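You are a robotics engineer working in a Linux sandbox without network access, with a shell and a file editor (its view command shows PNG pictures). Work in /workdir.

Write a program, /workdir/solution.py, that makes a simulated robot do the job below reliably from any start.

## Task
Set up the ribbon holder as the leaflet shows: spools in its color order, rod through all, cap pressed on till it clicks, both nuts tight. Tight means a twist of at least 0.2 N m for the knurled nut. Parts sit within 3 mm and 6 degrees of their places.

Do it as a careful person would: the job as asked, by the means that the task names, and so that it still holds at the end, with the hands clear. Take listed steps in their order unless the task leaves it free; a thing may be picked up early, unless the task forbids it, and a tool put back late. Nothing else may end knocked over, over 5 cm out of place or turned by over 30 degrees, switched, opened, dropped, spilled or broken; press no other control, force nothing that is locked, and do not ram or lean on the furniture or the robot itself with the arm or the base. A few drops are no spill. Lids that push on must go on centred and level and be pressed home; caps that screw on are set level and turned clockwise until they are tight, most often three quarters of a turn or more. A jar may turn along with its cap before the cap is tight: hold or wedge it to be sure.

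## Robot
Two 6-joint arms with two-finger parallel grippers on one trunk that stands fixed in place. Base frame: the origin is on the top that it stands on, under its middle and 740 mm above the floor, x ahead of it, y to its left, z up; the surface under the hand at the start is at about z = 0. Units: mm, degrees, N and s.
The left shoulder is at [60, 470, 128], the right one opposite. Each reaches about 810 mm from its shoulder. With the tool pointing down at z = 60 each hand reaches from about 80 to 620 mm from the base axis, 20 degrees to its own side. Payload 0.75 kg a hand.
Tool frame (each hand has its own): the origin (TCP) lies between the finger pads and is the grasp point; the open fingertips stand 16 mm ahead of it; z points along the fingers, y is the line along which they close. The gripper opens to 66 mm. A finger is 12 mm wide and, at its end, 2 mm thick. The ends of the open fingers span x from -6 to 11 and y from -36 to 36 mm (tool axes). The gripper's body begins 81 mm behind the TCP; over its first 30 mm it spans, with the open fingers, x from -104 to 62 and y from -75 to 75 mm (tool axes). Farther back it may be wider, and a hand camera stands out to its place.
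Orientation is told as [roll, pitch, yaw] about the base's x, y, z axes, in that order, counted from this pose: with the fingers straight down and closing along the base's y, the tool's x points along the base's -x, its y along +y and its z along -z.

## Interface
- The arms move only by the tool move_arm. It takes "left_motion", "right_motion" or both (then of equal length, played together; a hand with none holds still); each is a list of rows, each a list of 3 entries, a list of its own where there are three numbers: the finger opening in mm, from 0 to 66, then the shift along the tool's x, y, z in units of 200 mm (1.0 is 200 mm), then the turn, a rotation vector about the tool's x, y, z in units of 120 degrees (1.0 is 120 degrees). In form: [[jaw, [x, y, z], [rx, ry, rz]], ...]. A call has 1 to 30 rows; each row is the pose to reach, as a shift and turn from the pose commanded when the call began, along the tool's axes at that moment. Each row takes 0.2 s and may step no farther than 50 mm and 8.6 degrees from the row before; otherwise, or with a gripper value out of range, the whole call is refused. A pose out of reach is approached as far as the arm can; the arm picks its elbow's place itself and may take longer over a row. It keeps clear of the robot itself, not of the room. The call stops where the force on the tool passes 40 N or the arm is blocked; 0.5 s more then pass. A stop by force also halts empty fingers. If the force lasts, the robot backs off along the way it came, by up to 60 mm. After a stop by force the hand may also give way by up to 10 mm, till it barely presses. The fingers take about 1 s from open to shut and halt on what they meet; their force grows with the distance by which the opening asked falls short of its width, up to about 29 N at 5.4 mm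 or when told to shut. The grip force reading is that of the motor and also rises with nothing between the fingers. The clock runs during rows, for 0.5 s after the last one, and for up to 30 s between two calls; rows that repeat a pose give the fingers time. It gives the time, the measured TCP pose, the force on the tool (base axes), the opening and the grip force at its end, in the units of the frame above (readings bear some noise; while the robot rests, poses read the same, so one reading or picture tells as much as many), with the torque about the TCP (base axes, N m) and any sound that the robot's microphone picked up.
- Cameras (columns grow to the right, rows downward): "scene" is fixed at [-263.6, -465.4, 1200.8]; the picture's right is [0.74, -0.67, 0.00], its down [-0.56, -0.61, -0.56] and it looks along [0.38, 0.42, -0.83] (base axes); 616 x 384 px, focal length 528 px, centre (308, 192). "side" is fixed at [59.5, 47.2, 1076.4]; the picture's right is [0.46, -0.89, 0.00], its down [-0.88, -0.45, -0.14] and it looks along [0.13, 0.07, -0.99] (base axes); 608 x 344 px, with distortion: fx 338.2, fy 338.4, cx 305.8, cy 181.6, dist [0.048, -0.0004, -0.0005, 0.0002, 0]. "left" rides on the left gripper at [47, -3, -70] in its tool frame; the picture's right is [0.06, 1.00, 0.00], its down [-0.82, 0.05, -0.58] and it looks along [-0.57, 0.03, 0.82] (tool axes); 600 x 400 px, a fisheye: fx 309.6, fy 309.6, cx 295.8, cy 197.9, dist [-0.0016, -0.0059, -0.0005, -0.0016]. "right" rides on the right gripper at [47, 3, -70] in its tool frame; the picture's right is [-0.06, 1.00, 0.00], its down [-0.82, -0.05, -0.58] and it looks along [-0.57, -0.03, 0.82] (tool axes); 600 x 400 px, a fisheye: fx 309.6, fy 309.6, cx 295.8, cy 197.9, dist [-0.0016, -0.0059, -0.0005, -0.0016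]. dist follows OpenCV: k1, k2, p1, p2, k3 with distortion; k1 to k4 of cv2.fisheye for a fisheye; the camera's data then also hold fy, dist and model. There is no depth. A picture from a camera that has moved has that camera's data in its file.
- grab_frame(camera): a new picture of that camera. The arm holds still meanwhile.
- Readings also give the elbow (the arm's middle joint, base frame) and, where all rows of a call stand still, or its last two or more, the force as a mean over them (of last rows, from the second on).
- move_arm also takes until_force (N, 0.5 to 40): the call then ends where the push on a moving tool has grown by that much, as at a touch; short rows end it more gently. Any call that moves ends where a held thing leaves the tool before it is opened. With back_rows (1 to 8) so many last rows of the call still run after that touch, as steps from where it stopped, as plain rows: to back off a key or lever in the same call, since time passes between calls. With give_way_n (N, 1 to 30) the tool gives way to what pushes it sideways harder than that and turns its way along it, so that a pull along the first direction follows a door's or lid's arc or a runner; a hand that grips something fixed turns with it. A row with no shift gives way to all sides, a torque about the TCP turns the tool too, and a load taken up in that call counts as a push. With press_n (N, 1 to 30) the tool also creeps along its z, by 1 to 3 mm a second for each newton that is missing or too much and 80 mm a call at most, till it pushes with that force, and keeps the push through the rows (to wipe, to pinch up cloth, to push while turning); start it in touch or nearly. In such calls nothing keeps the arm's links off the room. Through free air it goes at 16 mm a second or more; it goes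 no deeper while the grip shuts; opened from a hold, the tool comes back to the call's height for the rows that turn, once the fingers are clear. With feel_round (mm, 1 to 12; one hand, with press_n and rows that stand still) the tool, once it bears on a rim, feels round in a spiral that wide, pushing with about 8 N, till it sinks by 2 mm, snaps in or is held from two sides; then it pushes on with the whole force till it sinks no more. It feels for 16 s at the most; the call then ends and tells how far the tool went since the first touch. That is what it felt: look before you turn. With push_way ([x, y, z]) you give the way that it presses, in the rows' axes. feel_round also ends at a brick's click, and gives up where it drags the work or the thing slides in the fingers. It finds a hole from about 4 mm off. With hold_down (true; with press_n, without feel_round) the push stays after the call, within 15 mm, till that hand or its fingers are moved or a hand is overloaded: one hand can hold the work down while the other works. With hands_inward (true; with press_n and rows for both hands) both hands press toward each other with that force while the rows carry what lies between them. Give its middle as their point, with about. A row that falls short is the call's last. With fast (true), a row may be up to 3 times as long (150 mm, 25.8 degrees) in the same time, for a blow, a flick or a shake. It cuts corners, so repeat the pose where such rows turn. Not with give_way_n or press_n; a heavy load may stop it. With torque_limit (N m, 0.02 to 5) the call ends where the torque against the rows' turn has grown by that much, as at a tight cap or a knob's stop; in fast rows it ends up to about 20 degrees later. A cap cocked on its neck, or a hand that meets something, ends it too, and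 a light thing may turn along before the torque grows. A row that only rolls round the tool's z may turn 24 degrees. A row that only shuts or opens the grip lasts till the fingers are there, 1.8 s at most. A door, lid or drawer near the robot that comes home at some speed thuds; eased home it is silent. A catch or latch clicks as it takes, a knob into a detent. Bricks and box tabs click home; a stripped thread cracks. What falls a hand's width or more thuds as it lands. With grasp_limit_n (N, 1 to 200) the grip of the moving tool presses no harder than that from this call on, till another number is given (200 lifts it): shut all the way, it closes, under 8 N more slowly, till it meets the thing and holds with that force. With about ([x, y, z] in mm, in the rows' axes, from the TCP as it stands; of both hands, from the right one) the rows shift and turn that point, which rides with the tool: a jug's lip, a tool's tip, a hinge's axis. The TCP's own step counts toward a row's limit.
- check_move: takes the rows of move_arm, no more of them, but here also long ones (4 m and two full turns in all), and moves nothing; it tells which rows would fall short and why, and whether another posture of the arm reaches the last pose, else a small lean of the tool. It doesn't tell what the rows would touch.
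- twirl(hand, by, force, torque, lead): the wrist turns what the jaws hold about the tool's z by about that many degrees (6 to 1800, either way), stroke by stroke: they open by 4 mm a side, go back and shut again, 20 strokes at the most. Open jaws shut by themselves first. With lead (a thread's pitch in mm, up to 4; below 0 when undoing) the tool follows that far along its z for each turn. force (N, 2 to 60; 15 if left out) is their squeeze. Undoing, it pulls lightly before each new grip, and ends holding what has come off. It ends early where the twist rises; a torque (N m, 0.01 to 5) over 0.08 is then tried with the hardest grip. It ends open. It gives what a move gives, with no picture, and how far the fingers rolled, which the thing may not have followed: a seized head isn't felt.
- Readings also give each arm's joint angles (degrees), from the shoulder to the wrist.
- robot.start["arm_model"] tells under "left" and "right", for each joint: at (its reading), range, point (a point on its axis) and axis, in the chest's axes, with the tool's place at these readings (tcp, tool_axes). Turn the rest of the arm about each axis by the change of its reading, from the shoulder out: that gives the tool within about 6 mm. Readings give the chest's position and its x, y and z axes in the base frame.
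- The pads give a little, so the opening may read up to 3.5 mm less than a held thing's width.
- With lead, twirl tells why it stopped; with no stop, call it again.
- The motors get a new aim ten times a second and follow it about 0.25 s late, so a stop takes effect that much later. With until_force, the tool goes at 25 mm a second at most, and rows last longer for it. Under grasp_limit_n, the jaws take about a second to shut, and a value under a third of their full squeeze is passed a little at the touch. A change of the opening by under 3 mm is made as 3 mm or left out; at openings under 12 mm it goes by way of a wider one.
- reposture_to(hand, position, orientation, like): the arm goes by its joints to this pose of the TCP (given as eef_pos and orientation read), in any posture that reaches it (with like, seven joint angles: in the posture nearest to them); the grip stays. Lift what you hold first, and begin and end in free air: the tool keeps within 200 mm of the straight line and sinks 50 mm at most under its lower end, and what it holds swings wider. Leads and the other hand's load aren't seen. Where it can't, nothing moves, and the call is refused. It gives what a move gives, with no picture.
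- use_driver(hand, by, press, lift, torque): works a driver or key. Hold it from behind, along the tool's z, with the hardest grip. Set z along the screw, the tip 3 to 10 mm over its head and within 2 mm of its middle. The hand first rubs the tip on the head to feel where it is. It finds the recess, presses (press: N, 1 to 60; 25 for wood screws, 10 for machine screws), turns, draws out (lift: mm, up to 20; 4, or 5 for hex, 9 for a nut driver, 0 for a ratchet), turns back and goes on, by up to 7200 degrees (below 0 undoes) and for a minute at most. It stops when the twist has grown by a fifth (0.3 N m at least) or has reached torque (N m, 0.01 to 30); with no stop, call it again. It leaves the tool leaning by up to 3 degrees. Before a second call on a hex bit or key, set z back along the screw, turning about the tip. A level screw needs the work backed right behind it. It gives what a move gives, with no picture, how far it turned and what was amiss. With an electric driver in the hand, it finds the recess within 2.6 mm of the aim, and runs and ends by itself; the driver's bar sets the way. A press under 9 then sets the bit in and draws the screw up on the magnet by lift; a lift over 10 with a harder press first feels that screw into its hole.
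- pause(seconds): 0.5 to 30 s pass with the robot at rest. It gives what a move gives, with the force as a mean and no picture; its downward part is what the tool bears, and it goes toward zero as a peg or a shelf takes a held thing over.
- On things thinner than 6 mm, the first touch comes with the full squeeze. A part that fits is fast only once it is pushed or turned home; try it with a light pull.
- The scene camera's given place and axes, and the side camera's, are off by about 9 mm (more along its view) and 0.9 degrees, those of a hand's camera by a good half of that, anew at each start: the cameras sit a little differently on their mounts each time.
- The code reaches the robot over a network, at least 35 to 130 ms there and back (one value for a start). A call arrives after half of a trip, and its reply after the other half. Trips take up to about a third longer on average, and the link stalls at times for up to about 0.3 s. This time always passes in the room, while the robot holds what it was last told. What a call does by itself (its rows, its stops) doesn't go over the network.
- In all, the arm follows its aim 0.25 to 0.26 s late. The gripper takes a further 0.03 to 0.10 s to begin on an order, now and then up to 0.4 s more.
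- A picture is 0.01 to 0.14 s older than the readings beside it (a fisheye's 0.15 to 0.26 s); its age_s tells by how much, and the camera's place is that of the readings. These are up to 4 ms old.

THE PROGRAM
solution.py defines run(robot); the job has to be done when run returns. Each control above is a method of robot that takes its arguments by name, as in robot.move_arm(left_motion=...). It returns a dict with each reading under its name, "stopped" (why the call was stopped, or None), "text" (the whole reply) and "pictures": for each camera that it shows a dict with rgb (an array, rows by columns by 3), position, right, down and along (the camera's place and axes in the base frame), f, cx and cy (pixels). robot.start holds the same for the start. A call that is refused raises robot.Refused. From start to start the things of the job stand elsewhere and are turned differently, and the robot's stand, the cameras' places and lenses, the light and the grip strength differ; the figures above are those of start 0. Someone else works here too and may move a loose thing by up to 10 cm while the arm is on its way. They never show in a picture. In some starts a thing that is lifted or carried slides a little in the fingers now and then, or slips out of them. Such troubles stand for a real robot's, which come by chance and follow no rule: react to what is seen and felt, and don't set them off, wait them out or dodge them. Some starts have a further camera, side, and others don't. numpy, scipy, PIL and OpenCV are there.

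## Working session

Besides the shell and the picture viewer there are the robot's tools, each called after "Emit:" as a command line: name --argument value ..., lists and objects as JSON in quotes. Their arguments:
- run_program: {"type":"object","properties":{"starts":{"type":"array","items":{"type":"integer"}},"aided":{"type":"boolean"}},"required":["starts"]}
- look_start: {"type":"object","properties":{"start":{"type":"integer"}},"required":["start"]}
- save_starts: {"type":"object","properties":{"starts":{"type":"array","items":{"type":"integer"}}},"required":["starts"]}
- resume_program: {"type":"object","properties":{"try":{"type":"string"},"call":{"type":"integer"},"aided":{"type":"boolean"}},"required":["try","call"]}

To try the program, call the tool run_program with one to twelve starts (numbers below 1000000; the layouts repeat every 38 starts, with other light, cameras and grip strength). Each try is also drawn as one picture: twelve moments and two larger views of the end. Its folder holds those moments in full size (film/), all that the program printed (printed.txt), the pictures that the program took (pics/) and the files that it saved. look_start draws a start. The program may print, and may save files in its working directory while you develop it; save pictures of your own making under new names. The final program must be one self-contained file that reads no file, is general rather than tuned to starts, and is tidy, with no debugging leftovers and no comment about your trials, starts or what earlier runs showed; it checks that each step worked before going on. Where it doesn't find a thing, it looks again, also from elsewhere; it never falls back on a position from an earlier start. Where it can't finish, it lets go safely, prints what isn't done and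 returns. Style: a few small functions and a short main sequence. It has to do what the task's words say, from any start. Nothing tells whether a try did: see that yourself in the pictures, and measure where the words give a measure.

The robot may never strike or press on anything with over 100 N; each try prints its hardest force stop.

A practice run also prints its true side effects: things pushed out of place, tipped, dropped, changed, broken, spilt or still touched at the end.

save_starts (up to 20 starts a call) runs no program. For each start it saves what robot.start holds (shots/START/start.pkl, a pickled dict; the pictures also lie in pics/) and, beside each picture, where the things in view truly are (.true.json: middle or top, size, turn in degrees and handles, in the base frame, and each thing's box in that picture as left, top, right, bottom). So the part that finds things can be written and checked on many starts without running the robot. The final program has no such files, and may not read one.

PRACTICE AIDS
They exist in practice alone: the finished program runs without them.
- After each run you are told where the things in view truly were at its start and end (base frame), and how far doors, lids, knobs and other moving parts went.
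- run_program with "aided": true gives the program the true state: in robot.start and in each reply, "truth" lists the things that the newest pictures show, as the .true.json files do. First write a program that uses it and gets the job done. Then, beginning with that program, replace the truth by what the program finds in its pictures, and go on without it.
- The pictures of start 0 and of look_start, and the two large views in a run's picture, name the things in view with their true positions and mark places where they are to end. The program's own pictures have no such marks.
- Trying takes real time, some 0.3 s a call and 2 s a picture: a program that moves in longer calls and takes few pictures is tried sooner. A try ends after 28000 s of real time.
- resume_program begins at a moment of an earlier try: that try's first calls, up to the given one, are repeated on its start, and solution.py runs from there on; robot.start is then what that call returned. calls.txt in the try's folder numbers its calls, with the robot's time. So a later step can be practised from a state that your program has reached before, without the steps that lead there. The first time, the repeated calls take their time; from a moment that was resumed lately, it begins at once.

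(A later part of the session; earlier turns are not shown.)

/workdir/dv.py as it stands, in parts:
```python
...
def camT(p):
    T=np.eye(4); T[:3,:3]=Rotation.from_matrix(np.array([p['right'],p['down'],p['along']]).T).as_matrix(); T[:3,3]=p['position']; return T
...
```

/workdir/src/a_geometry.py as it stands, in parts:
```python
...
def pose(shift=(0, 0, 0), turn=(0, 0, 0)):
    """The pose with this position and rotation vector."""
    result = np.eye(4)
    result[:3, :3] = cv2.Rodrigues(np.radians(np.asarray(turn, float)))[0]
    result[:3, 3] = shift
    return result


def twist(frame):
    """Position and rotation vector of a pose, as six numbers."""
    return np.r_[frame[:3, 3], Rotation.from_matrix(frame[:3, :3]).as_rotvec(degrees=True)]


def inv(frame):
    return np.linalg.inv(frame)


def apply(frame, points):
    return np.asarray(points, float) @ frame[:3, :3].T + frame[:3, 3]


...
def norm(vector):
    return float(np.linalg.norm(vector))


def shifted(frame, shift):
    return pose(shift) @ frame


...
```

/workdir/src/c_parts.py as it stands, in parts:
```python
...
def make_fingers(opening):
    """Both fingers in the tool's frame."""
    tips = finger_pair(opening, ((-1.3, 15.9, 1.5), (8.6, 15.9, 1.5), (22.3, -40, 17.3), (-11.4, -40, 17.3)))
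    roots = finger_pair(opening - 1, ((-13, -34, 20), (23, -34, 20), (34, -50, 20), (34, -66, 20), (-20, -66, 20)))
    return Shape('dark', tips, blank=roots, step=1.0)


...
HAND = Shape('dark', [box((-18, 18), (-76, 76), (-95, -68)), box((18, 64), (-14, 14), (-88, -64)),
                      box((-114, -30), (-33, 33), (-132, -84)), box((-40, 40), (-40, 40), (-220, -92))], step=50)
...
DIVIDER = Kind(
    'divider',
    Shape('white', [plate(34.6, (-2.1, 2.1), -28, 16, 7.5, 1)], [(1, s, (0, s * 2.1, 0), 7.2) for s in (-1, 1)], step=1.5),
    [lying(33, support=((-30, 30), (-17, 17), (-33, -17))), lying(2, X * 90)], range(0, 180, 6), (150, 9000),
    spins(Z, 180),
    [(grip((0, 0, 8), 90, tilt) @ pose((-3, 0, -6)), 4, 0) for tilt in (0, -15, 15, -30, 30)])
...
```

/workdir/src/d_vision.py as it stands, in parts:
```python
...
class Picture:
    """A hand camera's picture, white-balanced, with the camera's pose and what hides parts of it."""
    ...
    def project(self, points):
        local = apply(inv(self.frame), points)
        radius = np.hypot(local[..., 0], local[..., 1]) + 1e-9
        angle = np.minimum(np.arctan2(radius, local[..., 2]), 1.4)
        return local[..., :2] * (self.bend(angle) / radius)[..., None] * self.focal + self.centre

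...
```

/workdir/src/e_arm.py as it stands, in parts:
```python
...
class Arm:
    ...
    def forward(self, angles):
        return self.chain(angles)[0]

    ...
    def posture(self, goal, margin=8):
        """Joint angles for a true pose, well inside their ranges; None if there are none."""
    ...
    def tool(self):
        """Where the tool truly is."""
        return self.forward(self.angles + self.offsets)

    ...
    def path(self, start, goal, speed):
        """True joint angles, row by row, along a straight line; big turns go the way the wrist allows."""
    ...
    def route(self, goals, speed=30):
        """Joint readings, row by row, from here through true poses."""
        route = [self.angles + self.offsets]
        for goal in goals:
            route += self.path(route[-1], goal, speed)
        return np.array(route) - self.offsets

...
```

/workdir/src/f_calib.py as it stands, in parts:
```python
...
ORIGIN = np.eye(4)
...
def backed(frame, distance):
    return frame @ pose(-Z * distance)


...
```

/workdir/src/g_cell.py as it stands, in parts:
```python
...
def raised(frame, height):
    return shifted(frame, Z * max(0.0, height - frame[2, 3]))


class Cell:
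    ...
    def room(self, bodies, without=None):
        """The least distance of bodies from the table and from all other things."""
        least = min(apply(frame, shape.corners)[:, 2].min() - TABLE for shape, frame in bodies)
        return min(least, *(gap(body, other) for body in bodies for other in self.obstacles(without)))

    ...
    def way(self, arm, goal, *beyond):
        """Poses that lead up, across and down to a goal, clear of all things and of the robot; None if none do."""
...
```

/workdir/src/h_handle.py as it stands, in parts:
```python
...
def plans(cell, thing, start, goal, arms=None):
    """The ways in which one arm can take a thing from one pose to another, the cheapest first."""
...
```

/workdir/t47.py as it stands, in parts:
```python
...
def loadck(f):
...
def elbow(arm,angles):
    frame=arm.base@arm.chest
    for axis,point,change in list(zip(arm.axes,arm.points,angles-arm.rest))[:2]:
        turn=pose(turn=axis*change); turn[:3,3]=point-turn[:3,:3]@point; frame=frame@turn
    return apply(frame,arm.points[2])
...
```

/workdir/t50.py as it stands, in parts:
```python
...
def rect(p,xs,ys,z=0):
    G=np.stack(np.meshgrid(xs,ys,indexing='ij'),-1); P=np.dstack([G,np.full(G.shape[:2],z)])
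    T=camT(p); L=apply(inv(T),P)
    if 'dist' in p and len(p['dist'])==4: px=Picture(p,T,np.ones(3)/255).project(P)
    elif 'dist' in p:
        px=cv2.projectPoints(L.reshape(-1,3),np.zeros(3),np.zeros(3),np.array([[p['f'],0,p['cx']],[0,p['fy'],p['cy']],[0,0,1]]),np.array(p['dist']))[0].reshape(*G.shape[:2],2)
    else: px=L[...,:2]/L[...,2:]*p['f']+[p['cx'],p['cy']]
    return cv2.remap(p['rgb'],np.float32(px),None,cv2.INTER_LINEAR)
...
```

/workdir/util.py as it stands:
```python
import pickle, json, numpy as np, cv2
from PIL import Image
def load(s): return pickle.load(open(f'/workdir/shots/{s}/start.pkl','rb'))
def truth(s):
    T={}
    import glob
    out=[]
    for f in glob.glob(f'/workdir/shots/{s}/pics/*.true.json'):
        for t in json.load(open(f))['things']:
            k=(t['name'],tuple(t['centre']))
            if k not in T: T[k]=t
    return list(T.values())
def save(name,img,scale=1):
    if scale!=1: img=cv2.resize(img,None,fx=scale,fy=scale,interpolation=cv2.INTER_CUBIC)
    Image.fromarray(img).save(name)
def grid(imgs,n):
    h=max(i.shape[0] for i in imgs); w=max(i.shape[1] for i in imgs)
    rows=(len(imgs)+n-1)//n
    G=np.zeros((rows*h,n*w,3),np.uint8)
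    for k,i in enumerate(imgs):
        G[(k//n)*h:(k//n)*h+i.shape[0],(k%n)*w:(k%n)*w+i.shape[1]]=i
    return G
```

View /workdir/v/a.png

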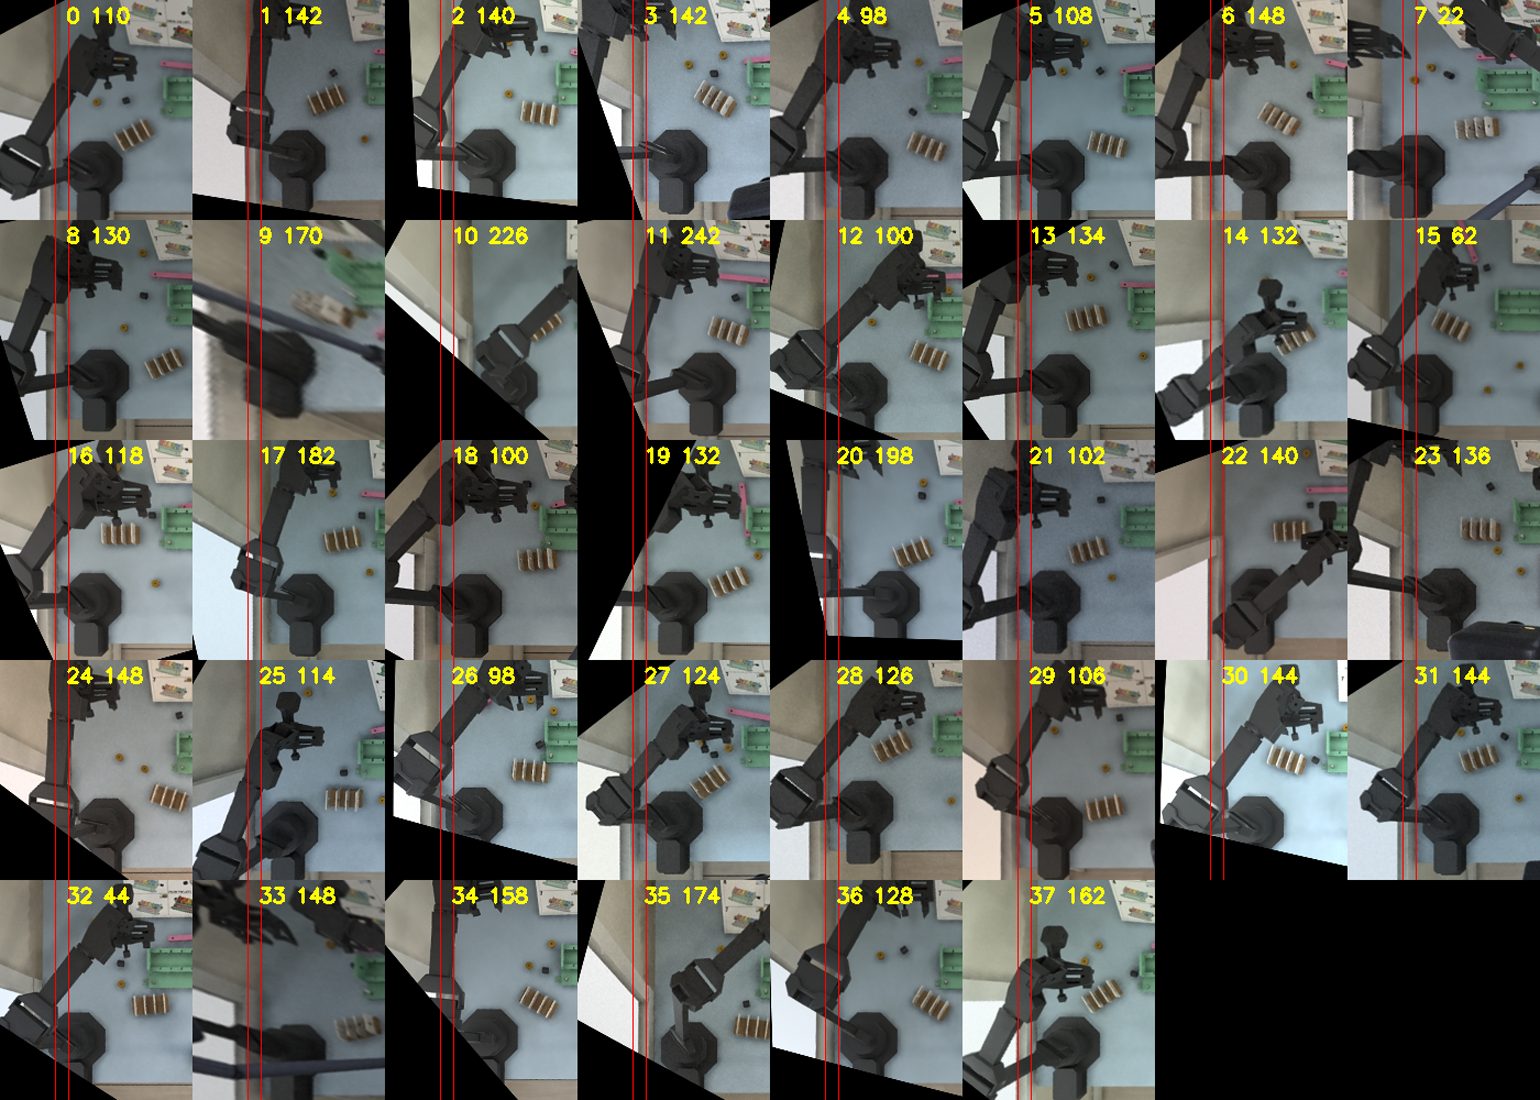

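```bash
cd /workdir && cat > t51.py <<'E'
from t50 import *
from scipy.optimize import least_squares
def proj(p,T,P):
    L=apply(inv(T),P)
    if 'dist' in p and len(p['dist'])==4: return Picture(p,T,np.ones(3)/255).project(P)
    if 'dist' in p: return cv2.projectPoints(L.reshape(-1,3),np.zeros(3),np.zeros(3),np.array([[p['f'],0,p['cx']],[0,p['fy'],p['cy']],[0,0,1]]),np.array(p['dist']))[0].reshape(-1,2)
    return L[...,:2]/L[...,2:]*p['f']+[p['cx'],p['cy']]
ims=[]
for s in range(38):
    r=pickle.load(open(f'shots/{s}/start.pkl','rb')); out=[]; views=[]
    for cam in ('scene','side'):
        p=dict(r['pictures'][cam]); th=json.load(open(glob.glob(f'shots/{s}/pics/*{cam}*.true.json')[0]))['things']
        th=[t for t in th if t['name'] in('knurled nut','rod cap','small ribbon spool','spool divider')]
        key=[k for k in th[0] if 'box' in k][0]
        P=np.array([t['centre'] for t in th],float); B=np.array([t[key] for t in th],float); c=(B[:,:2]+B[:,2:])/2
        T0=camT(p); f=lambda v:np.r_[(proj(p,T0@pose(v[:3],v[3:]),P)-c).ravel(),v[:3]/6,v[3:]/.9]
        v=least_squares(f,np.zeros(6),loss='cauchy').x; T=T0@pose(v[:3],v[3:])
        p.update(right=T[:3,0],down=T[:3,1],along=T[:3,2],position=T[:3,3])
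        views.append(p)
        xs=np.arange(560,200,-4.);ys=np.arange(480,760,2.)
        im=np.float32(rect(p,xs,ys)); g=im[...,2]/(im[...,0]+1); val=im.mean(2)
        d=-gaussian_filter1d(g,1.5,axis=1,order=1)*(cv2.erode(val,np.ones((3,9)))>.55*np.percentile(val,70))
        out.append((int(ys[np.clip(d,0,.05).sum(0).argmax()])))
    xs=np.arange(520,180,-2.);ys=np.arange(400,-100,-2.); m=0
    for p in views:
        hsv=cv2.cvtColor(rect(p,xs,ys,25),cv2.COLOR_RGB2HSV); m=m+np.uint8((hsv[...,0]>45)&(hsv[...,0]<85)&(hsv[...,1]>40))
    m=cv2.morphologyEx(np.uint8(m>0),cv2.MORPH_CLOSE,np.ones((7,7))); n,l,st,c=cv2.connectedComponentsWithStats(m); k=1+st[1:,4].argmax(); I=np.argwhere(l==k)
    hy=np.percentile(ys[I[:,1]],[1,99])
    print(s,out,hy,hy.mean(),'edge-holder',np.array(out)-hy.mean())
E
python t51.py
```

```text
Traceback (most recent call last):
  File "/workdir/t51.py", line 15, in <module>
    P=np.array([t['centre'] for t in th],float); B=np.array([t[key] for t in th],float); c=(B[:,:2]+B[:,2:])/2
                                                             ~^^^^^
KeyError: 'box'
```

```bash
cd /workdir && sed -i "s/key=\[k for k in th\[0\] if 'box' in k\]\[0\]/key='box'; th=[t for t in th if key in t]/" t51.py && python t51.py
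```

```text
0 [604, 602] [ -8. 234.] 113.0 edge-holder [491. 489.]
1 [602, 548] [-11.44 242.  ] 115.28 edge-holder [486.72 432.72]
2 [604, 602] [-16. 250.] 117.0 edge-holder [487. 485.]
3 [600, 600] [-14. 252.] 119.0 edge-holder [481. 481.]
4 [600, 600] [-10. 234.] 112.0 edge-holder [488. 488.]
5 [592, 602] [ -6. 222.] 108.0 edge-holder [484. 494.]
6 [654, 652] [ 40. 282.] 161.0 edge-holder [493. 491.]
7 [600, 598] [-10.56 236.  ] 112.72 edge-holder [487.28 485.28]
8 [598, 598] [-10. 226.] 108.0 edge-holder [490. 490.]
9 [592, 600] [-32. 290.] 129.0 edge-holder [463. 471.]
10 [602, 604] [-26. 264.] 119.0 edge-holder [483. 485.]
11 [700, 602] [ 88. 344.] 216.0 edge-holder [484. 386.]
12 [602, 600] [-16. 252.] 118.0 edge-holder [484. 482.]
13 [602, 598] [-14. 246.] 116.0 edge-holder [486. 482.]
14 [602, 600] [-20. 242.] 111.0 edge-holder [491. 489.]
15 [600, 602] [-12. 230.] 109.0 edge-holder [491. 493.]
16 [600, 600] [-24. 262.] 119.0 edge-holder [481. 481.]
17 [602, 604] [  0. 256.] 128.0 edge-holder [474. 476.]
18 [598, 600] [ -8. 226.] 109.0 edge-holder [489. 491.]
19 [600, 602] [-18. 256.] 119.0 edge-holder [481. 483.]
20 [652, 650] [ 38. 308.] 173.0 edge-holder [479. 477.]
21 [602, 598] [-10. 244.] 117.0 edge-holder [485. 481.]
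22 [600, 596] [-14. 256.] 121.0 edge-holder [479. 475.]
23 [602, 600] [-18. 256.] 119.0 edge-holder [483. 481.]
24 [600, 596] [-13.24 246.  ] 116.38 edge-holder [483.62 479.62]
25 [598, 600] [-20.1 252. ] 115.95 edge-holder [482.05 484.05]
26 [598, 602] [-10. 238.] 114.0 edge-holder [484. 488.]
27 [600, 600] [ -8. 236.] 114.0 edge-holder [486. 486.]
28 [600, 600] [-28. 262.] 117.0 edge-holder [483. 483.]
29 [602, 602] [ -9.96 238.  ] 114.02 edge-holder [487.98 487.98]
30 [602, 600] [-14. 252.] 119.0 edge-holder [483. 481.]
31 [602, 600] [-11.12 238.  ] 113.44 edge-holder [488.56 486.56]
32 [602, 600] [ -8. 234.] 113.0 edge-holder [489. 487.]
33 [596, 602] [-20. 246.] 113.0 edge-holder [483. 489.]
34 [602, 596] [-18. 258.] 120.0 edge-holder [482. 476.]
35 [594, 598] [-14. 258.] 122.0 edge-holder [472. 476.]
36 [600, 598] [ -8. 234.] 113.0 edge-holder [487. 485.]
37 [600, 598] [-12. 242.] 115.0 edge-holder [485. 483.]
```

```bash
cd /workdir && python t47.py; grep -n "STOPPED" -B3 -A3 runs/030_start4/notes.txt | cut -c1-250 | head -30; grep -n "elbow\|leant" runs/030_start*/notes.txt | cut -c1-220 | head
```

```text
[-288.58  356.24  128.01] [[ 60.  470.  -48. ]
 [ 60.  470.    0. ]
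 [ 85.  450.9 304.3]
 [240.2 332.6 348.2]
 [317.8 273.5 370.2]
 [316.8 274.2 265.5]]
170 400 240 130 [ 31.73 -43.72 123.42   0.47 100.31 142.43] (array([-428.64,  442.71,  385.88]), array([-140.06,   86.47,  257.87]))
195 360 240 174 [ 38.61 -35.12 119.01   0.46  96.07 149.28] (array([-385.9 ,  432.98,  407.71]), array([-97.32,  76.74, 279.69]))
163 394 240 128 [ 35.65 -44.22 123.64   0.48 100.57 126.36] (array([-424.07,  453.33,  384.53]), array([-135.49,   97.09,  256.52]))
215 310 240 223 [ 45.47 -25.77 112.8    0.45  92.87 156.12] (array([-343.27,  409.81,  424.2 ]), array([-54.69,  53.57, 296.19]))
130 190 240 289 [ 75.67 -13.5  102.36   0.39  90.88  76.3 ] (array([-292.95,  366.18,  433.74]), array([ -4.37,   9.94, 305.73]))
235 410 240 185 [ 18.46 -32.89 117.66   0.43  95.42  19.12] (array([-396.65,  391.49,  412.03]), array([-108.07,   35.25,  284.02]))
210 450 240 151 [  7.09 -39.43 121.37   0.39  98.33   7.77] (array([-433.16,  374.1 ,  397.02]), array([-144.58,   17.86,  269.01]))
145 317 47 175 [ 60.41 -23.52 150.45   0.51  52.95   0.73] (array([-321.56,  411.44,  427.1 ]), array([-32.98,  55.2 , 299.09]))
145 317 92 175 [ 60.41 -29.8  144.7    0.45  64.97   0.84] (array([-337.14,  439.77,  418.28]), array([-48.56,  83.53, 290.26]))
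145 317 120 175 [ 60.41 -32.37 140.56   0.43  71.68   0.9 ] (array([-343.36,  451.09,  413.65]), array([-54.78,  94.85, 285.64]))
145 317 160 175 [ 60.41 -34.58 134.02   0.41  80.44   0.97] (array([-348.63,  460.7 ,  409.21]), array([-60.05, 104.46, 281.2 ]))
60 295 47 175 [ 89.6  -23.7  150.58   0.34  52.82   0.02] (array([-289.74,  420.52,  427.1 ]), array([ -1.16,  64.28, 299.09]))
60 295 120 175 [ 89.6  -32.55 140.67   0.28  71.58   0.14] (array([-289.46,  465.77,  413.65]), array([ -0.88, 109.53, 285.64]))
60 295 210 175 [ 89.6  -35.57 125.01   0.27  90.26   0.23] (array([-289.36,  480.69,  407.48]), array([ -0.78, 124.45, 279.46]))
85 280 92 192 [ 82.1  -26.14 142.23   0.34  63.64  -7.43] (array([-299.95,  432.56,  424.04]), array([-11.37,  76.32, 296.03]))
35 241 17 230 [ 95.97  -7.2  143.4    0.34  43.47   6.34] (array([-292.56,  333.07,  433.03]), array([ -3.98, -23.17, 305.02]))
35 241 120 230 [ 95.97 -20.62 132.16   0.25  68.13   6.5 ] (array([-284.29,  404.02,  430.15]), array([  4.28,  47.78, 302.14]))
339- 445   TEXT move_arm the left upper arm leant on something, up to 47 N
340- 445   TEXT move_arm hardest press of base, trunk or arm so far: 47 N
341- 445   TEXT move_arm stopped in row 5 (left hand): the arm was blocked (upper arm on something outside); the commanded pose is now the measured one
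342: 445 STOPPED left stopped in row 5 (left hand): the arm was blocked (upper arm on something outside); the commanded pose is now the measured one
343- 445 MISS [-246.7  115.   238.7] [ -63.2  165.9  -22.5   14.3   -9.9 -106.7]
344- 445 LOOKOUT the left arm was held up on its way
345- 446   TEXT reposture_to the left upper arm leant on something, up to 28 N
--
347- 448   TEXT move_arm the left upper arm leant on something, up to 35 N
348- 448   TEXT move_arm hardest press of base, trunk or arm so far: 47 N
349- 448   TEXT move_arm stopped in row 7 (left hand): the arm was blocked (upper arm on something outside); the commanded pose is now the measured one
350: 448 STOPPED left stopped in row 7 (left hand): the arm was blocked (upper arm on something outside); the commanded pose is now the measured one
351- 448 MISS [-151.4  143.9  239.3] [ 18.7 118.8  -4.2   0.4   0.3 -92.3]
352- 448 LOOKOUT the left arm was held up on its way
353- 449   TEXT reposture_to hardest press of base, trunk or arm so far: 47 N
runs/030_start4/notes.txt:337: 441   TEXT move_arm the left upper arm leant on something, up to 17 N
runs/030_start4/notes.txt:338: 442   TEXT pause the left upper arm leant on something, up to 19 N
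runs/030_start4/notes.txt:339: 445   TEXT move_arm the left upper arm leant on something, up to 47 N
runs/030_start4/notes.txt:345: 446   TEXT reposture_to the left upper arm leant on something, up to 28 N
runs/030_start4/notes.txt:347: 448   TEXT move_arm the left upper arm leant on something, up to 35 N
runs/030_start7/notes.txt:126: 363   TEXT move_arm the left upper arm leant on something, up to 31 N
runs/030_start7/notes.txt:131: 366   TEXT move_arm the left upper arm leant on something, up to 5 N
runs/030_start7/notes.txt:165: 566   TEXT move_arm the left upper arm leant on something, up to 36 N
runs/030_start7/notes.txt:171: 567   TEXT reposture_to the left upper arm leant on something, up to 26 N
```

```bash
cd /workdir && sed -n 440,450p runs/030_start4/calls.txt | cut -c1-400; python - <<'E'
from util import *
r=load(0); import pprint; pprint.pprint(r['arm_model']['left'])
for s in range(38):
    T=truth(s); d=sorted([t['centre'][:2] for t in T if t['name']=='spool divider'],key=lambda c:np.hypot(c[0]-60,c[1]-470))
    print(s,d[0],round(np.hypot(d[0][0]-60,d[0][1]-470)),d[-1],[t['centre'][:2] for t in T if t['name'] in('knurled nut','rod cap')])
E
```

```text
440 376.7 s check_move
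441 382.4 s move_arm
442 383.6 s pause
443 383.7 s grab_frame
444 384.0 s check_move
445 385.5 s move_arm
446 386.4 s reposture_to
447 386.6 s check_move
448 388.6 s move_arm
449 389.4 s reposture_to
450 389.7 s check_move
{'at': [30.23, -9.3, 0.0, 98.8, -0.05, 90.99, 30.17],
 'axis': [[0.0, 0.0, -1.0],
          [0.5035, 0.864, 0.0],
          [0.0, 0.0, 0.0],
          [0.5035, 0.864, 0.0],
          [-0.864, 0.5035, -0.0087],
          [0.5035, 0.864, 0.0009],
          [0.007, -0.0051, 1.0]],
 'point': [[60.0, 470.0, -48.0],
           [60.0, 470.0, 0.0],
           [60.0, 470.0, 0.0],
           [68.9, 464.8, 305.7],
           [241.7, 364.1, 307.5],
           [328.1, 313.8, 308.3],
           [327.4, 314.3, 203.6]],
 'range': [[-175.0, 175.0],
           [-104.0, 70.0],
           [0.0, 0.0],
           [2.0, 178.0],
           [-175.0, 175.0],
           [-105.0, 126.0],
           [-175.0, 175.0]],
 'slides': [False, False, False, False, False, False, False],
 'tcp': [326.8, 314.8, 108.6],
 'tool_axes': [[-1.0, 0.0003, 0.0062],
               [0.0004, 1.0, 0.0051],
               [-0.0062, 0.0051, -1.0]]}
0 [158.0, 368.0] 141 [207.0, 279.0] [[309.0, 354.0], [468.0, 377.0], [303.0, 461.0]]
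1 [246.0, 406.0] 197 [285.0, 312.0] [[364.0, 335.0], [126.0, 225.0], [211.0, 119.0]]
2 [223.0, 330.0] 215 [208.0, 229.0] [[447.0, 261.0], [474.0, 390.0], [288.0, 389.0]]
3 [274.0, 348.0] 246 [239.0, 289.0] [[360.0, 342.0], [426.0, 310.0], [393.0, 433.0]]
4 [145.0, 272.0] 215 [109.0, 177.0] [[254.0, 276.0], [436.0, 256.0], [579.0, 384.0]]
5 [155.0, 331.0] 168 [131.0, 232.0] [[409.0, 308.0], [512.0, 366.0], [409.0, 442.0]]
6 [232.0, 383.0] 193 [266.0, 442.0] [[330.0, 288.0], [443.0, 351.0], [230.0, 51.0]]
7 [177.0, 286.0] 218 [187.0, 185.0] [[377.0, 344.0], [406.0, 410.0], [360.0, 470.0]]
8 [85.0, 280.0] 192 [130.0, 188.0] [[357.0, 310.0], [241.0, 383.0], [512.0, 314.0]]
9 [235.0, 346.0] 214 [211.0, 247.0] [[427.0, 322.0], [224.0, 191.0], [434.0, 240.0]]
10 [246.0, 385.0] 205 [303.0, 300.0] [[472.0, 247.0], [231.0, 102.0], [215.0, -21.0]]
11 [240.0, 406.0] 191 [220.0, 341.0] [[357.0, 366.0], [428.0, 177.0], [450.0, 576.0]]
12 [202.0, 261.0] 253 [164.0, 166.0] [[374.0, 245.0], [420.0, 143.0], [307.0, 420.0]]
13 [275.0, 423.0] 220 [299.0, 324.0] [[480.0, 275.0], [437.0, 360.0], [153.0, 173.0]]
14 [187.0, 374.0] 159 [237.0, 285.0] [[338.0, 344.0], [565.0, 318.0], [423.0, 439.0]]
15 [270.0, 388.0] 225 [241.0, 326.0] [[474.0, 246.0], [35.0, 241.0], [124.0, 124.0]]
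16 [296.0, 418.0] 242 [299.0, 316.0] [[369.0, 255.0], [125.0, 243.0], [538.0, 381.0]]
17 [274.0, 386.0] 230 [292.0, 286.0] [[374.0, 266.0], [456.0, 371.0], [169.0, 237.0]]
18 [206.0, 286.0] 235 [214.0, 185.0] [[482.0, 276.0], [571.0, 358.0], [406.0, 248.0]]
19 [105.0, 330.0] 147 [147.0, 237.0] [[466.0, 296.0], [223.0, 184.0], [202.0, 7.0]]
20 [205.0, 436.0] 149 [242.0, 341.0] [[431.0, 356.0], [217.0, 198.0], [479.0, 351.0]]
21 [218.0, 387.0] 178 [247.0, 289.0] [[417.0, 294.0], [138.0, 254.0], [293.0, -18.0]]
22 [298.0, 406.0] 246 [305.0, 305.0] [[395.0, 285.0], [206.0, 47.0], [584.0, 299.0]]
23 [296.0, 395.0] 248 [292.0, 293.0] [[453.0, 311.0], [151.0, 203.0], [225.0, 286.0]]
24 [177.0, 289.0] 216 [145.0, 192.0] [[460.0, 204.0], [310.0, 421.0], [267.0, 329.0]]
25 [179.0, 322.0] 190 [175.0, 221.0] [[269.0, 273.0], [555.0, 404.0], [171.0, 134.0]]
26 [221.0, 319.0] 221 [211.0, 218.0] [[313.0, 235.0], [435.0, 183.0], [476.0, 266.0]]
27 [163.0, 378.0] 138 [223.0, 295.0] [[294.0, 323.0], [318.0, 271.0], [339.0, 365.0]]
28 [258.0, 413.0] 206 [303.0, 322.0] [[373.0, 304.0], [556.0, 353.0], [88.0, 157.0]]
29 [108.0, 338.0] 140 [129.0, 238.0] [[446.0, 233.0], [266.0, 283.0], [402.0, 467.0]]
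30 [306.0, 406.0] 254 [274.0, 309.0] [[293.0, 254.0], [411.0, 145.0], [230.0, 101.0]]
31 [269.0, 414.0] 216 [301.0, 317.0] [[369.0, 273.0], [141.0, 220.0], [383.0, 433.0]]
32 [184.0, 254.0] 249 [193.0, 152.0] [[339.0, 311.0], [487.0, 407.0], [264.0, 309.0]]
33 [132.0, 283.0] 200 [154.0, 184.0] [[368.0, 249.0], [496.0, 269.0], [449.0, 342.0]]
34 [209.0, 337.0] 200 [162.0, 247.0] [[302.0, 268.0], [398.0, 246.0], [319.0, 327.0]]
35 [148.0, 290.0] 200 [135.0, 189.0] [[229.0, 263.0], [425.0, 73.0], [427.0, 355.0]]
36 [217.0, 289.0] 240 [165.0, 201.0] [[388.0, 345.0], [369.0, 431.0], [217.0, 101.0]]
37 [208.0, 398.0] 165 [264.0, 312.0] [[318.0, 243.0], [420.0, 371.0], [363.0, 421.0]]
```

```bash
cd /workdir && grep -l "leant" runs/*/notes.txt runs/*/printed.txt 2>/dev/null; grep -h "leant" runs/02*/notes.txt | head; grep -E "approach divider|draw" runs/02[6-9]_start0/notes.txt runs/030_start[158]/notes.txt | cut -c1-200
```

```text
runs/030_start4/notes.txt
runs/030_start7/notes.txt
runs/030_start1/notes.txt: 116 approach divider left cost 6 [ -60.6  203.    45.6   34.6 -176.6    0. ]
runs/030_start1/notes.txt: 139 approach divider left cost 5 [-73.7 234.4  46.  -34.8 176.6  -0. ]
runs/030_start1/notes.txt: 162 approach divider left cost 5 [-86.6 266.   46.2 -34.4 176.6  -0.2]
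runs/030_start1/notes.txt: 218 approach divider left cost 4 [ -99.5  297.4   45.8   34.7 -176.6   -0.1]
runs/030_start5/notes.txt: 116 approach divider left cost 6 [-213.6  120.8   46.3   21.3  178.7    0.4]
runs/030_start5/notes.txt: 123   draw 8
runs/030_start5/notes.txt: 140 approach divider left cost 6 [-207.4  147.1   45.9  -21.2 -178.7   -0.3]
runs/030_start5/notes.txt: 163 approach divider left cost 5 [-199.6  180.1   46.1   21.3  178.7    0. ]
runs/030_start5/notes.txt: 186 approach divider left cost 5 [-180.5  210.6   46.9   21.   178.8    0. ]
runs/030_start8/notes.txt: 116 approach divider left cost 7 [-219.8   77.3   46.5 -175.4  -40.6   -0. ]
runs/030_start8/notes.txt: 165 approach divider left cost 6 [-234.9  108.1   45.5  175.4   40.4    0. ]
runs/030_start8/notes.txt: 189 approach divider left cost 6 [-250.7  138.5   46.  -175.1  -40.8    0.1]
runs/030_start8/notes.txt: 213 approach divider left cost 6 [-265.7  168.9   45.8  175.4   40.6   -0. ]
```

```bash
cd /workdir && python - <<'E'
from util import *
ims=[load(s)['pictures']['scene']['rgb'] for s in (4,7,5,8,0,19)]
save('v/a.png',grid(ims,3),.85)
E
```

```text
(no output)
```

View /workdir/v/a.png

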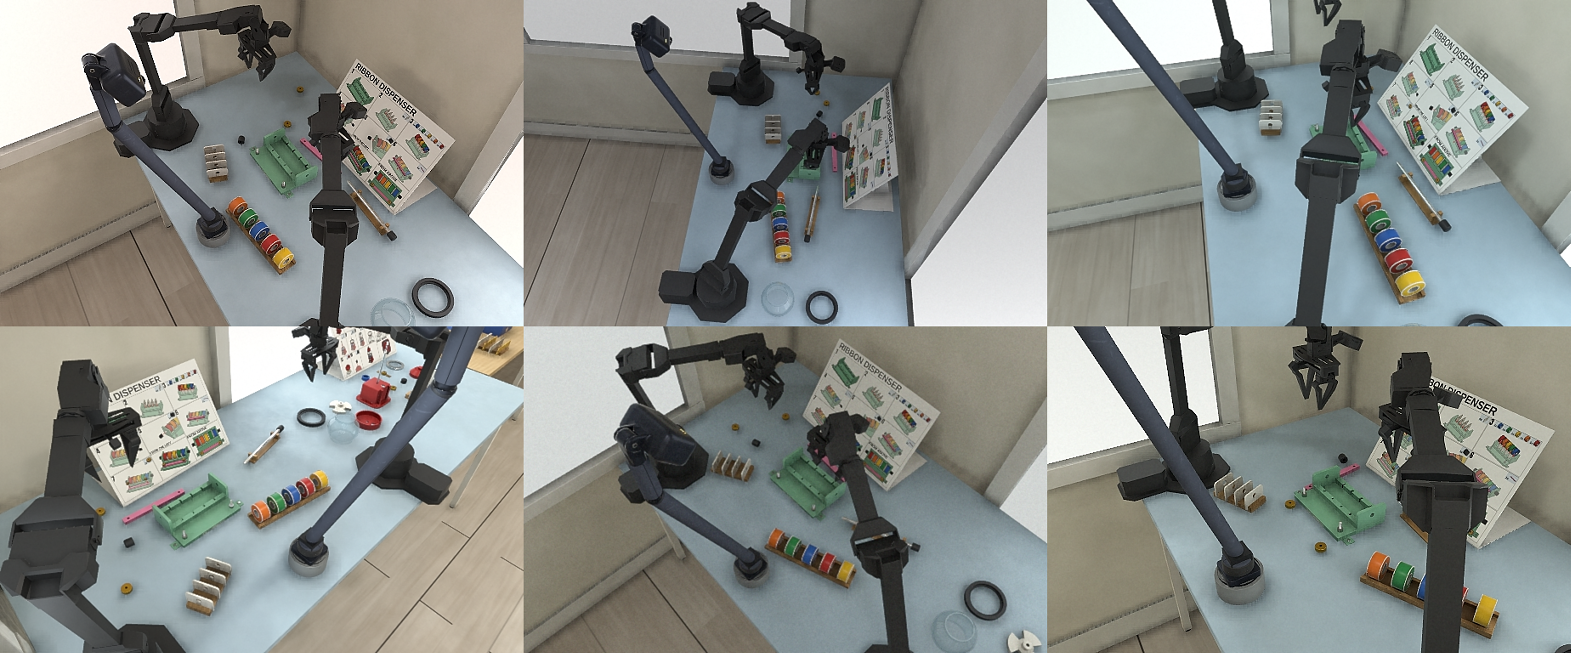

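```bash
cd /workdir && cat > t52.py <<'E'
from t47 import *
for s in range(1,9):
    f=sorted(glob.glob(f'runs/030_start{s}/ck*.pkl'))[0]; cell=loadck(f)
    print(s,twist(inv(cell.left.base)),twist(inv(cell.right.base)), twist(inv(cell.left.base)@cell.leaflet)[[0,1,5]])
E
python t52.py; sed -n '/ 41[0-9] /,$p' runs/030_start1/notes.txt | cut -c1-200 | head -30
```

```text
1 [344.61 103.23   1.06  -0.01  -0.26  -0.88] [341.94 112.77   1.86   0.35   0.27   0.07] [491.67  43.39   3.5 ]
2 [333.47 102.55  -0.16  -0.15  -0.04  -0.72] [347.51 106.9    0.34   0.07  -0.16  -0.93] [484.24  42.62  -5.37]
3 [360.38 119.59   0.88  -0.28   0.24   0.99] [349.93 114.22   2.2    0.13   0.04   0.14] [496.31 118.75   3.44]
4 [351.93 116.48   0.86  -0.35   0.27   0.69] [362.36  98.46   4.51   0.66   0.65  -1.69] [507.35 -19.69   2.25]
5 [343.24 114.44   1.23  -0.13  -0.21   0.54] [367.89  99.93   2.92   0.2   -0.08  -1.76] [509.24  82.34   1.56]
6 [350.45 163.56   0.07  -0.29   0.05   0.26] [366.13 152.15   2.47   0.23   0.16  -1.23] [502.01  70.19   4.84]
7 [361.54 119.83   0.83  -0.24   0.25   1.49] [339.64 122.15   0.35   0.15   0.08   1.45] [497.35 112.64   2.95]
8 [341.66 107.38   0.85   0.09  -0.33  -0.23] [355.51 107.37   2.46   0.19  -0.25  -0.77] [492.07  41.01   2.61]
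 412 approach blue spool right cost 18 [-167.2 -201.9   39.   115.9 -137.7   -0. ]
 416   seen 0.41 [ 0.1 -0.4  1.1] [-0.3  0.1 -0.9]
 417   run up 1 [-0.3  0.4  0.3]
 419   closed 54.6 [ 0.4  0.3  0.5  0.1  0.1 -0.1] [0.7 0.5 0.1] 33.0
 420 TROUBLE there is no way for the right arm to [  0. -79. 108.]
 421 Traceback (most recent call last):
  File "solution.py", line 1656, in run
    install(cell,*step); checkpoint(cell,order=order,step=i+1)
    ~~~~~~~^^^^^^^^^^^^
  File "solution.py", line 1561, in install
    holder = action(cell, plan.arm, plan.goal)
  File "solution.py", line 1359, in set_in
    cell.travel(arm, shifted(seat, Z * (depth + 14)) @ inv(arm.held))
    ~~~~~~~~~~~^^^^^^^^^^^^^^^^^^^^^^^^^^^^^^^^^^^^^^^^^^^^^^^^^^^^^^
  File "solution.py", line 990, in travel
    self.follow(arm, goal)
    ~~~~~~~~~~~^^^^^^^^^^^
  File "solution.py", line 997, in follow
    raise Trouble(f'there is no way for the {arm.side} arm to {goal[:3, 3].round()}')
<run_path>.Trouble: there is no way for the right arm to [  0. -79. 108.]
```

```bash
cd /workdir && cat > t53.py <<'E'
from t50 import *
ims=[]
for s in (1,17,24,35,10,22,26,37):
    r=load(s); p=r['pictures']['side']; e=np.array(r['left_elbow']); sw=r['left_joint angles'][0]
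    # rectify at the elbow's height, in the arm's plane axes
    u=np.array([np.cos(np.radians(-sw)),np.sin(np.radians(-sw)),0]); v=np.cross(Z,u)
    T=pose(e,Z*-sw); C=inv(T)@camT(p); q=dict(p); q.update(right=C[:3,0],down=C[:3,1],along=C[:3,2],position=C[:3,3])
    xs=np.arange(150,-130,-.75);ys=np.arange(140,-140,-.75)
    im=rect(q,xs,ys); im=np.uint8(255*(im/255)**.6)
    for k in (-50,0,50):
        cv2.line(im,(int((140-k)/.75),0),(int((140-k)/.75),999),(255,0,0)); cv2.line(im,(0,int((150-k)/.75)),(999,int((150-k)/.75)),(255,0,0))
    cv2.putText(im,'%d %s'%(s,C[:3,3].round()),(5,20),0,.6,(255,255,0),2); ims.append(im)
save('v/a.png',grid(ims,4),1)
E
python t53.py
```

```text
(no output)
```

View /workdir/v/a.png

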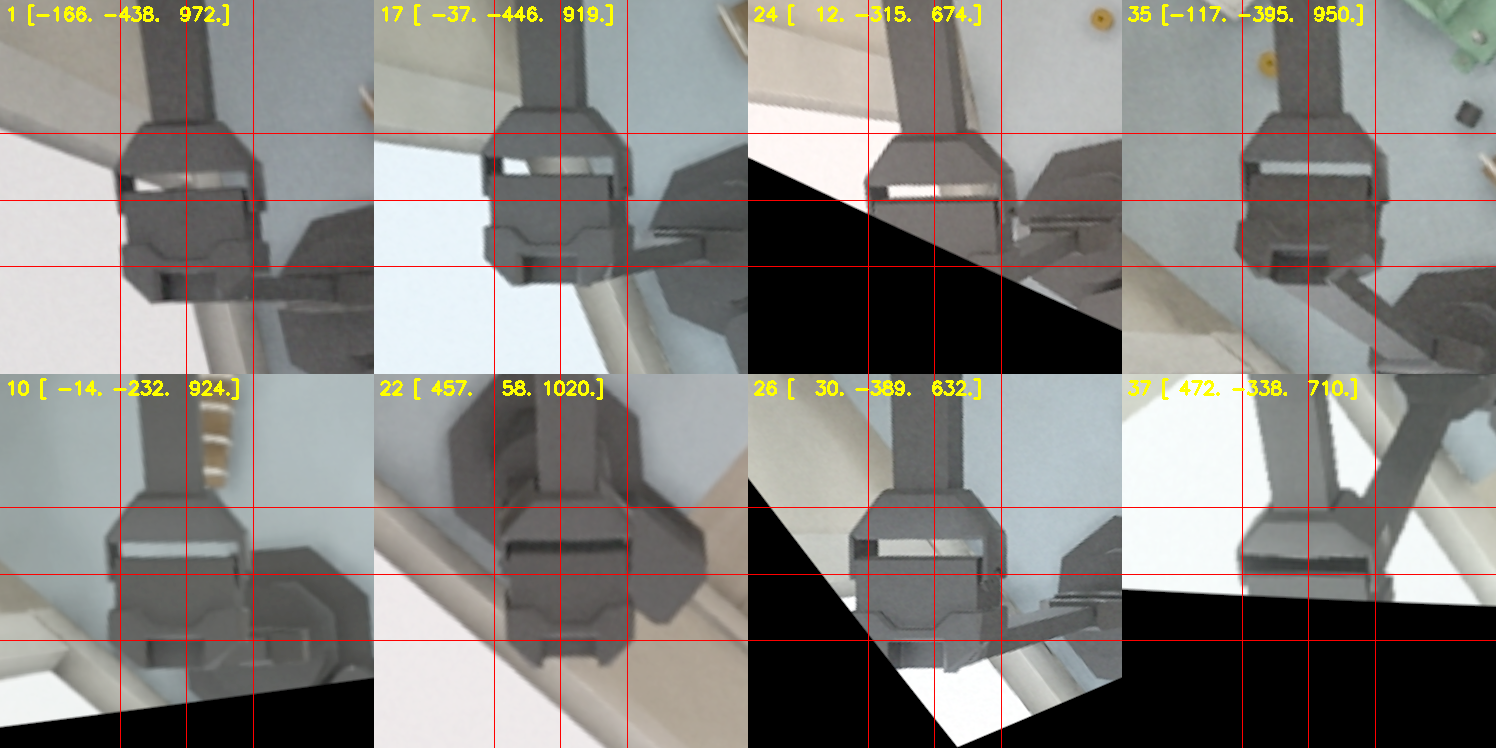

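```bash
cd /workdir && ls runs/030_start8/ck* runs/030_start5/ck* runs/*_start0/ck* | head -40; cat > t54.py <<'E'
from t47 import *
import dv
def setup(cell,arm,tool):
    arm.angles=arm.posture(tool,0)-arm.offsets
def trace(cell,arm,goal):
    g=cell.way(arm,goal); R=arm.route(g,15)+arm.offsets; E=np.array([elbow(arm,a) for a in R]); k=E[:,1].argmax()
    print('  heights',[round(x[2,3]) for x in g],'elbow',E[k],'angles',R[k][:3])
    arm.angles=R[-1]-arm.offsets
for f in sys.argv[1:]:
    cell=loadck(f); L=cell.left
    thing=[t for t in cell.loose if t.kind is DIVIDER][0]; seat=pose((0,57,38))
    p=plans(cell,thing,thing.frame,seat)[0]; tool=p.start@p.hold; print(f,tool[:3,3],norm((tool[:3,3]-L.shoulder)[:2]))
    trace(cell,L,backed(tool,45)); setup(cell,L,shifted(tool,Z*30)); L.thing=thing; L.held=inv(p.hold); L.opening=3
    trace(cell,L,shifted(p.goal,Z*28)@inv(L.held))
E
python t54.py $(ls runs/030_start8/ck* | sed -n 4p) $(ls runs/030_start5/ck* | sed -n 4p) $(ls runs/030_start1/ck* | sed -n 4p)
```

```text
runs/016_start0/ck0113.pkl
runs/016_start0/ck0138.pkl
runs/016_start0/ck0160.pkl
runs/016_start0/ck0181.pkl
runs/016_start0/ck0218.pkl
runs/016_start0/ck0261.pkl
runs/016_start0/ck0282.pkl
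runs/016_start0/ck0324.pkl
runs/016_start0/ck0346.pkl
runs/016_start0/ck0367.pkl
runs/017_start0/ck0372.pkl
runs/018_start0/ck0373.pkl
runs/021_start0/ck0427.pkl
runs/022_start0/ck0487.pkl
runs/023_start0/ck0488.pkl
runs/023_start0/ck0513.pkl
runs/023_start0/ck0550.pkl
runs/024_start0/ck0476.pkl
runs/024_start0/ck0504.pkl
runs/024_start0/ck0598.pkl
runs/024_start0/ck0725.pkl
runs/026_start0/ck0481.pkl
runs/026_start0/ck0509.pkl
runs/026_start0/ck0608.pkl
runs/026_start0/ck0699.pkl
runs/029_start0/ck0424.pkl
runs/029_start0/ck0468.pkl
runs/029_start0/ck0494.pkl
runs/029_start0/ck0654.pkl
runs/029_start0/ck0838.pkl
runs/030_start5/ck0113.pkl
runs/030_start5/ck0139.pkl
runs/030_start5/ck0162.pkl
runs/030_start5/ck0185.pkl
runs/030_start8/ck0113.pkl
runs/030_start8/ck0164.pkl
runs/030_start8/ck0188.pkl
runs/030_start8/ck0212.pkl
runs/030_start8/ck0236.pkl
runs/030_start8/ck0287.pkl
runs/030_start8/ck0212.pkl [-265.71  168.93   45.8 ] 193.4065771363664
  heights [96, 91, 91] elbow [-286.78  436.37  424.68] angles [ 85.55 -25.33 141.95]
  heights [120, 120, 80] elbow [-287.88  450.47  420.74] angles [ 85.6  -28.08 137.81]
runs/030_start5/ck0185.pkl [-180.47  210.64   46.87] 177.4413535024395
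  heights [97, 92, 92] elbow [-331.04  436.29  419.7 ] angles [ 55.7  -29.31 144.34]
  heights [120, 120, 80] elbow [-338.33  447.22  415.13] angles [ 55.71 -31.92 140.21]
runs/030_start1/ck0217.pkl [-99.54 297.37  45.77] 200.9686777042566
  heights [95, 91, 91] elbow [-351.89  384.18  427.04] angles [ 19.86 -23.92 140.75]
  heights [120, 120, 80] elbow [-365.51  388.86  423.49] angles [ 19.86 -26.7  136.69]
```

```bash
cd /workdir && cat > t55.py <<'E'
from t47 import *
f=sorted(glob.glob('runs/030_start1/ck*'))[-1]; cell=loadck(f); R=cell.right
thing=[t for t in cell.loose if 'spool' in t.kind.name][0]; seat=pose((0,-76,38))
P=plans(cell,thing,thing.frame,seat)
for p in P[:6]: print(p.arm.side,round(p.cost),twist(p.start@p.hold),twist(p.goal@p.hold),p.arm.posture(p.start@p.hold),p.arm.posture(p.goal@p.hold))
p=P[0]; tool=p.start@p.hold; arm=p.arm
arm.angles=arm.posture(shifted(tool,Z*30),0)-arm.offsets; arm.thing=thing; arm.held=inv(p.hold); arm.opening=54.6
goal=shifted(p.goal,Z*62)@inv(arm.held)
for h in (0,90,120,160,210):
    goals=[raised(arm.tool,h),raised(goal,h),goal]
    try: route=arm.route(goals,15)
    except Trouble as t: print(h,t); continue
    tools=[arm.forward(a+arm.offsets) for a in route]
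    bodies=[(make_fingers(round(arm.opening)),ORIGIN),(HAND,ORIGIN),(thing.kind.shape,arm.held)]
    print(h,np.array([cell.room([(s,t@f) for s,f in bodies],thing) for t in tools]).round())
print(cell.way(arm,goal))
E
python t55.py; sed -n '/ 41[0-9] /,$p' runs/030_start8/notes.txt | cut -c1-200 | head -3; tail -5 runs/030_start1/calls.txt
```

```text
left 18 [-167.19 -201.9    38.97  115.92 -137.7    -0.  ] [  0.   -79.    46.   127.28 127.28   0.  ] [ 78.67  54.01  39.26  -0.23  86.62 157.93] [ 57.64  39.58  64.8   -0.24  75.5  -33.23]
right 18 [-167.19 -201.9    38.97  115.92 -137.7    -0.  ] [  0.   -79.    46.   127.28 127.28   0.  ] [ 72.96  16.48 105.5    0.43  57.82  -7.57] [ 60.57  53.6   38.53   0.44  87.66 150.43]
left 18 [-169.58 -207.57   38.84  131.65  110.82    9.69] [  0.   -79.    46.   127.28 127.28   0.  ] [ 82.26  51.62  44.48  -9.87  80.83 -17.17] [ 57.64  39.58  64.8   -0.24  75.5  -33.23]
left 19 [-168.21 -207.81   38.97 -137.71 -115.92    0.01] [  0.   -79.    46.   127.28 127.28   0.  ] [ 78.89  56.44  34.55  -0.26  88.98 -21.85] [ 57.64  39.58  64.8   -0.24  75.5  -33.23]
left 26 [-168.56 -201.66   38.84 -111.53  132.49  -11.59] [  0.   -79.    46.   127.28 127.28   0.  ] [ 82.06  49.76  48.04  -9.89  79.04 162.92] [ 57.64  39.58  64.8   -0.24  75.5  -33.23]
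right 30 [-168.56 -201.66   38.84 -111.53  132.49  -11.59] [  0.   -79.    46.   127.28 127.28   0.  ] [ 78.17  16.31 106.43 -11.51  57.19   4.14] [ 60.57  53.6   38.53   0.44  87.66 150.43]
0 [15. 15. 15. 15. 15. 15. 15. 15. 15. 15. 15. 15. 15. 15. 15. 15. 15. 15. 15. 15. 13. 11.  9.  8.  6.  6.  6.  6.  7.  8.  9. 11. 12. 10. 10.]
90 [15. 15. 15. 15. 15. 15. 15. 15. 15. 15. 15. 15. 15. 15. 15. 15. 15. 15. 15. 15. 15. 15. 15. 13. 12. 11. 10. 10. 10. 10. 11. 11. 12. 12. 10. 10.]
120 the left arm does not reach [-167. -202.  120.]
160 the left arm does not reach [-167. -202.  160.]
210 the left arm does not reach [-167. -202.  210.]
None
 177   holder 0.88 411 [-0.2  0.2  0.1  0.1  0.   0. ]
 179   run up 2 [ 0.3 -0.2 -0.9]
 180   going 8 [ 0.4 -0.1  8.5 -0.1 -0.1  0.1] [ 0.4 -0.4  3.7]
417 657.0 s move_arm
418 659.1 s move_arm
419 660.8 s move_arm
420 662.6 s move_arm
421 664.3 s move_arm
```

```bash
cd /workdir && sed -i 's/^p=P\[0\]/p=P[1]/' t55.py && python t55.py | tail -7; python - <<'E'
import sys; sys.path.insert(0,'/workdir')
from t47 import *
cell=loadck(sorted(glob.glob('runs/030_start1/ck*'))[-1]); R=cell.right
for z in (46,80,108,120,160): print(z,R.posture(pose((0,-79,z),(127.28,127.28,0)),0))
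E
```

```text
right 30 [-168.56 -201.66   38.84 -111.53  132.49  -11.59] [  0.   -79.    46.   127.28 127.28   0.  ] [ 78.17  16.31 106.43 -11.51  57.19   4.14] [ 60.57  53.6   38.53   0.44  87.66 150.43]
0 [15. 15. 15. 15. 15. 15. 15. 15. 15. 15. 15. 15. 15. 15. 15. 15. 15. 15. 15. 11.  9.  8.  6.  6.  6.  6.  8.  9. 10. 12. 10. 10.]
90 [15. 15. 15. 15. 15. 15. 15. 15. 15. 15. 15. 15. 15. 15. 15. 15. 15. 15. 15. 15. 15. 13. 12. 11. 10. 10. 10. 11. 11. 12. 12. 10. 10.]
120 the right arm does not reach [  0. -79. 120.]
160 the right arm does not reach [  0. -79. 160.]
210 the right arm does not reach [  0. -79. 210.]
None
46 [ 60.57  53.6   38.53   0.44  87.66 150.43]
80 [ 60.55  53.9   31.46   0.44  94.44 150.46]
108 [ 60.53  57.09  19.83   0.45 102.87 150.5 ]
120 None
160 None
```

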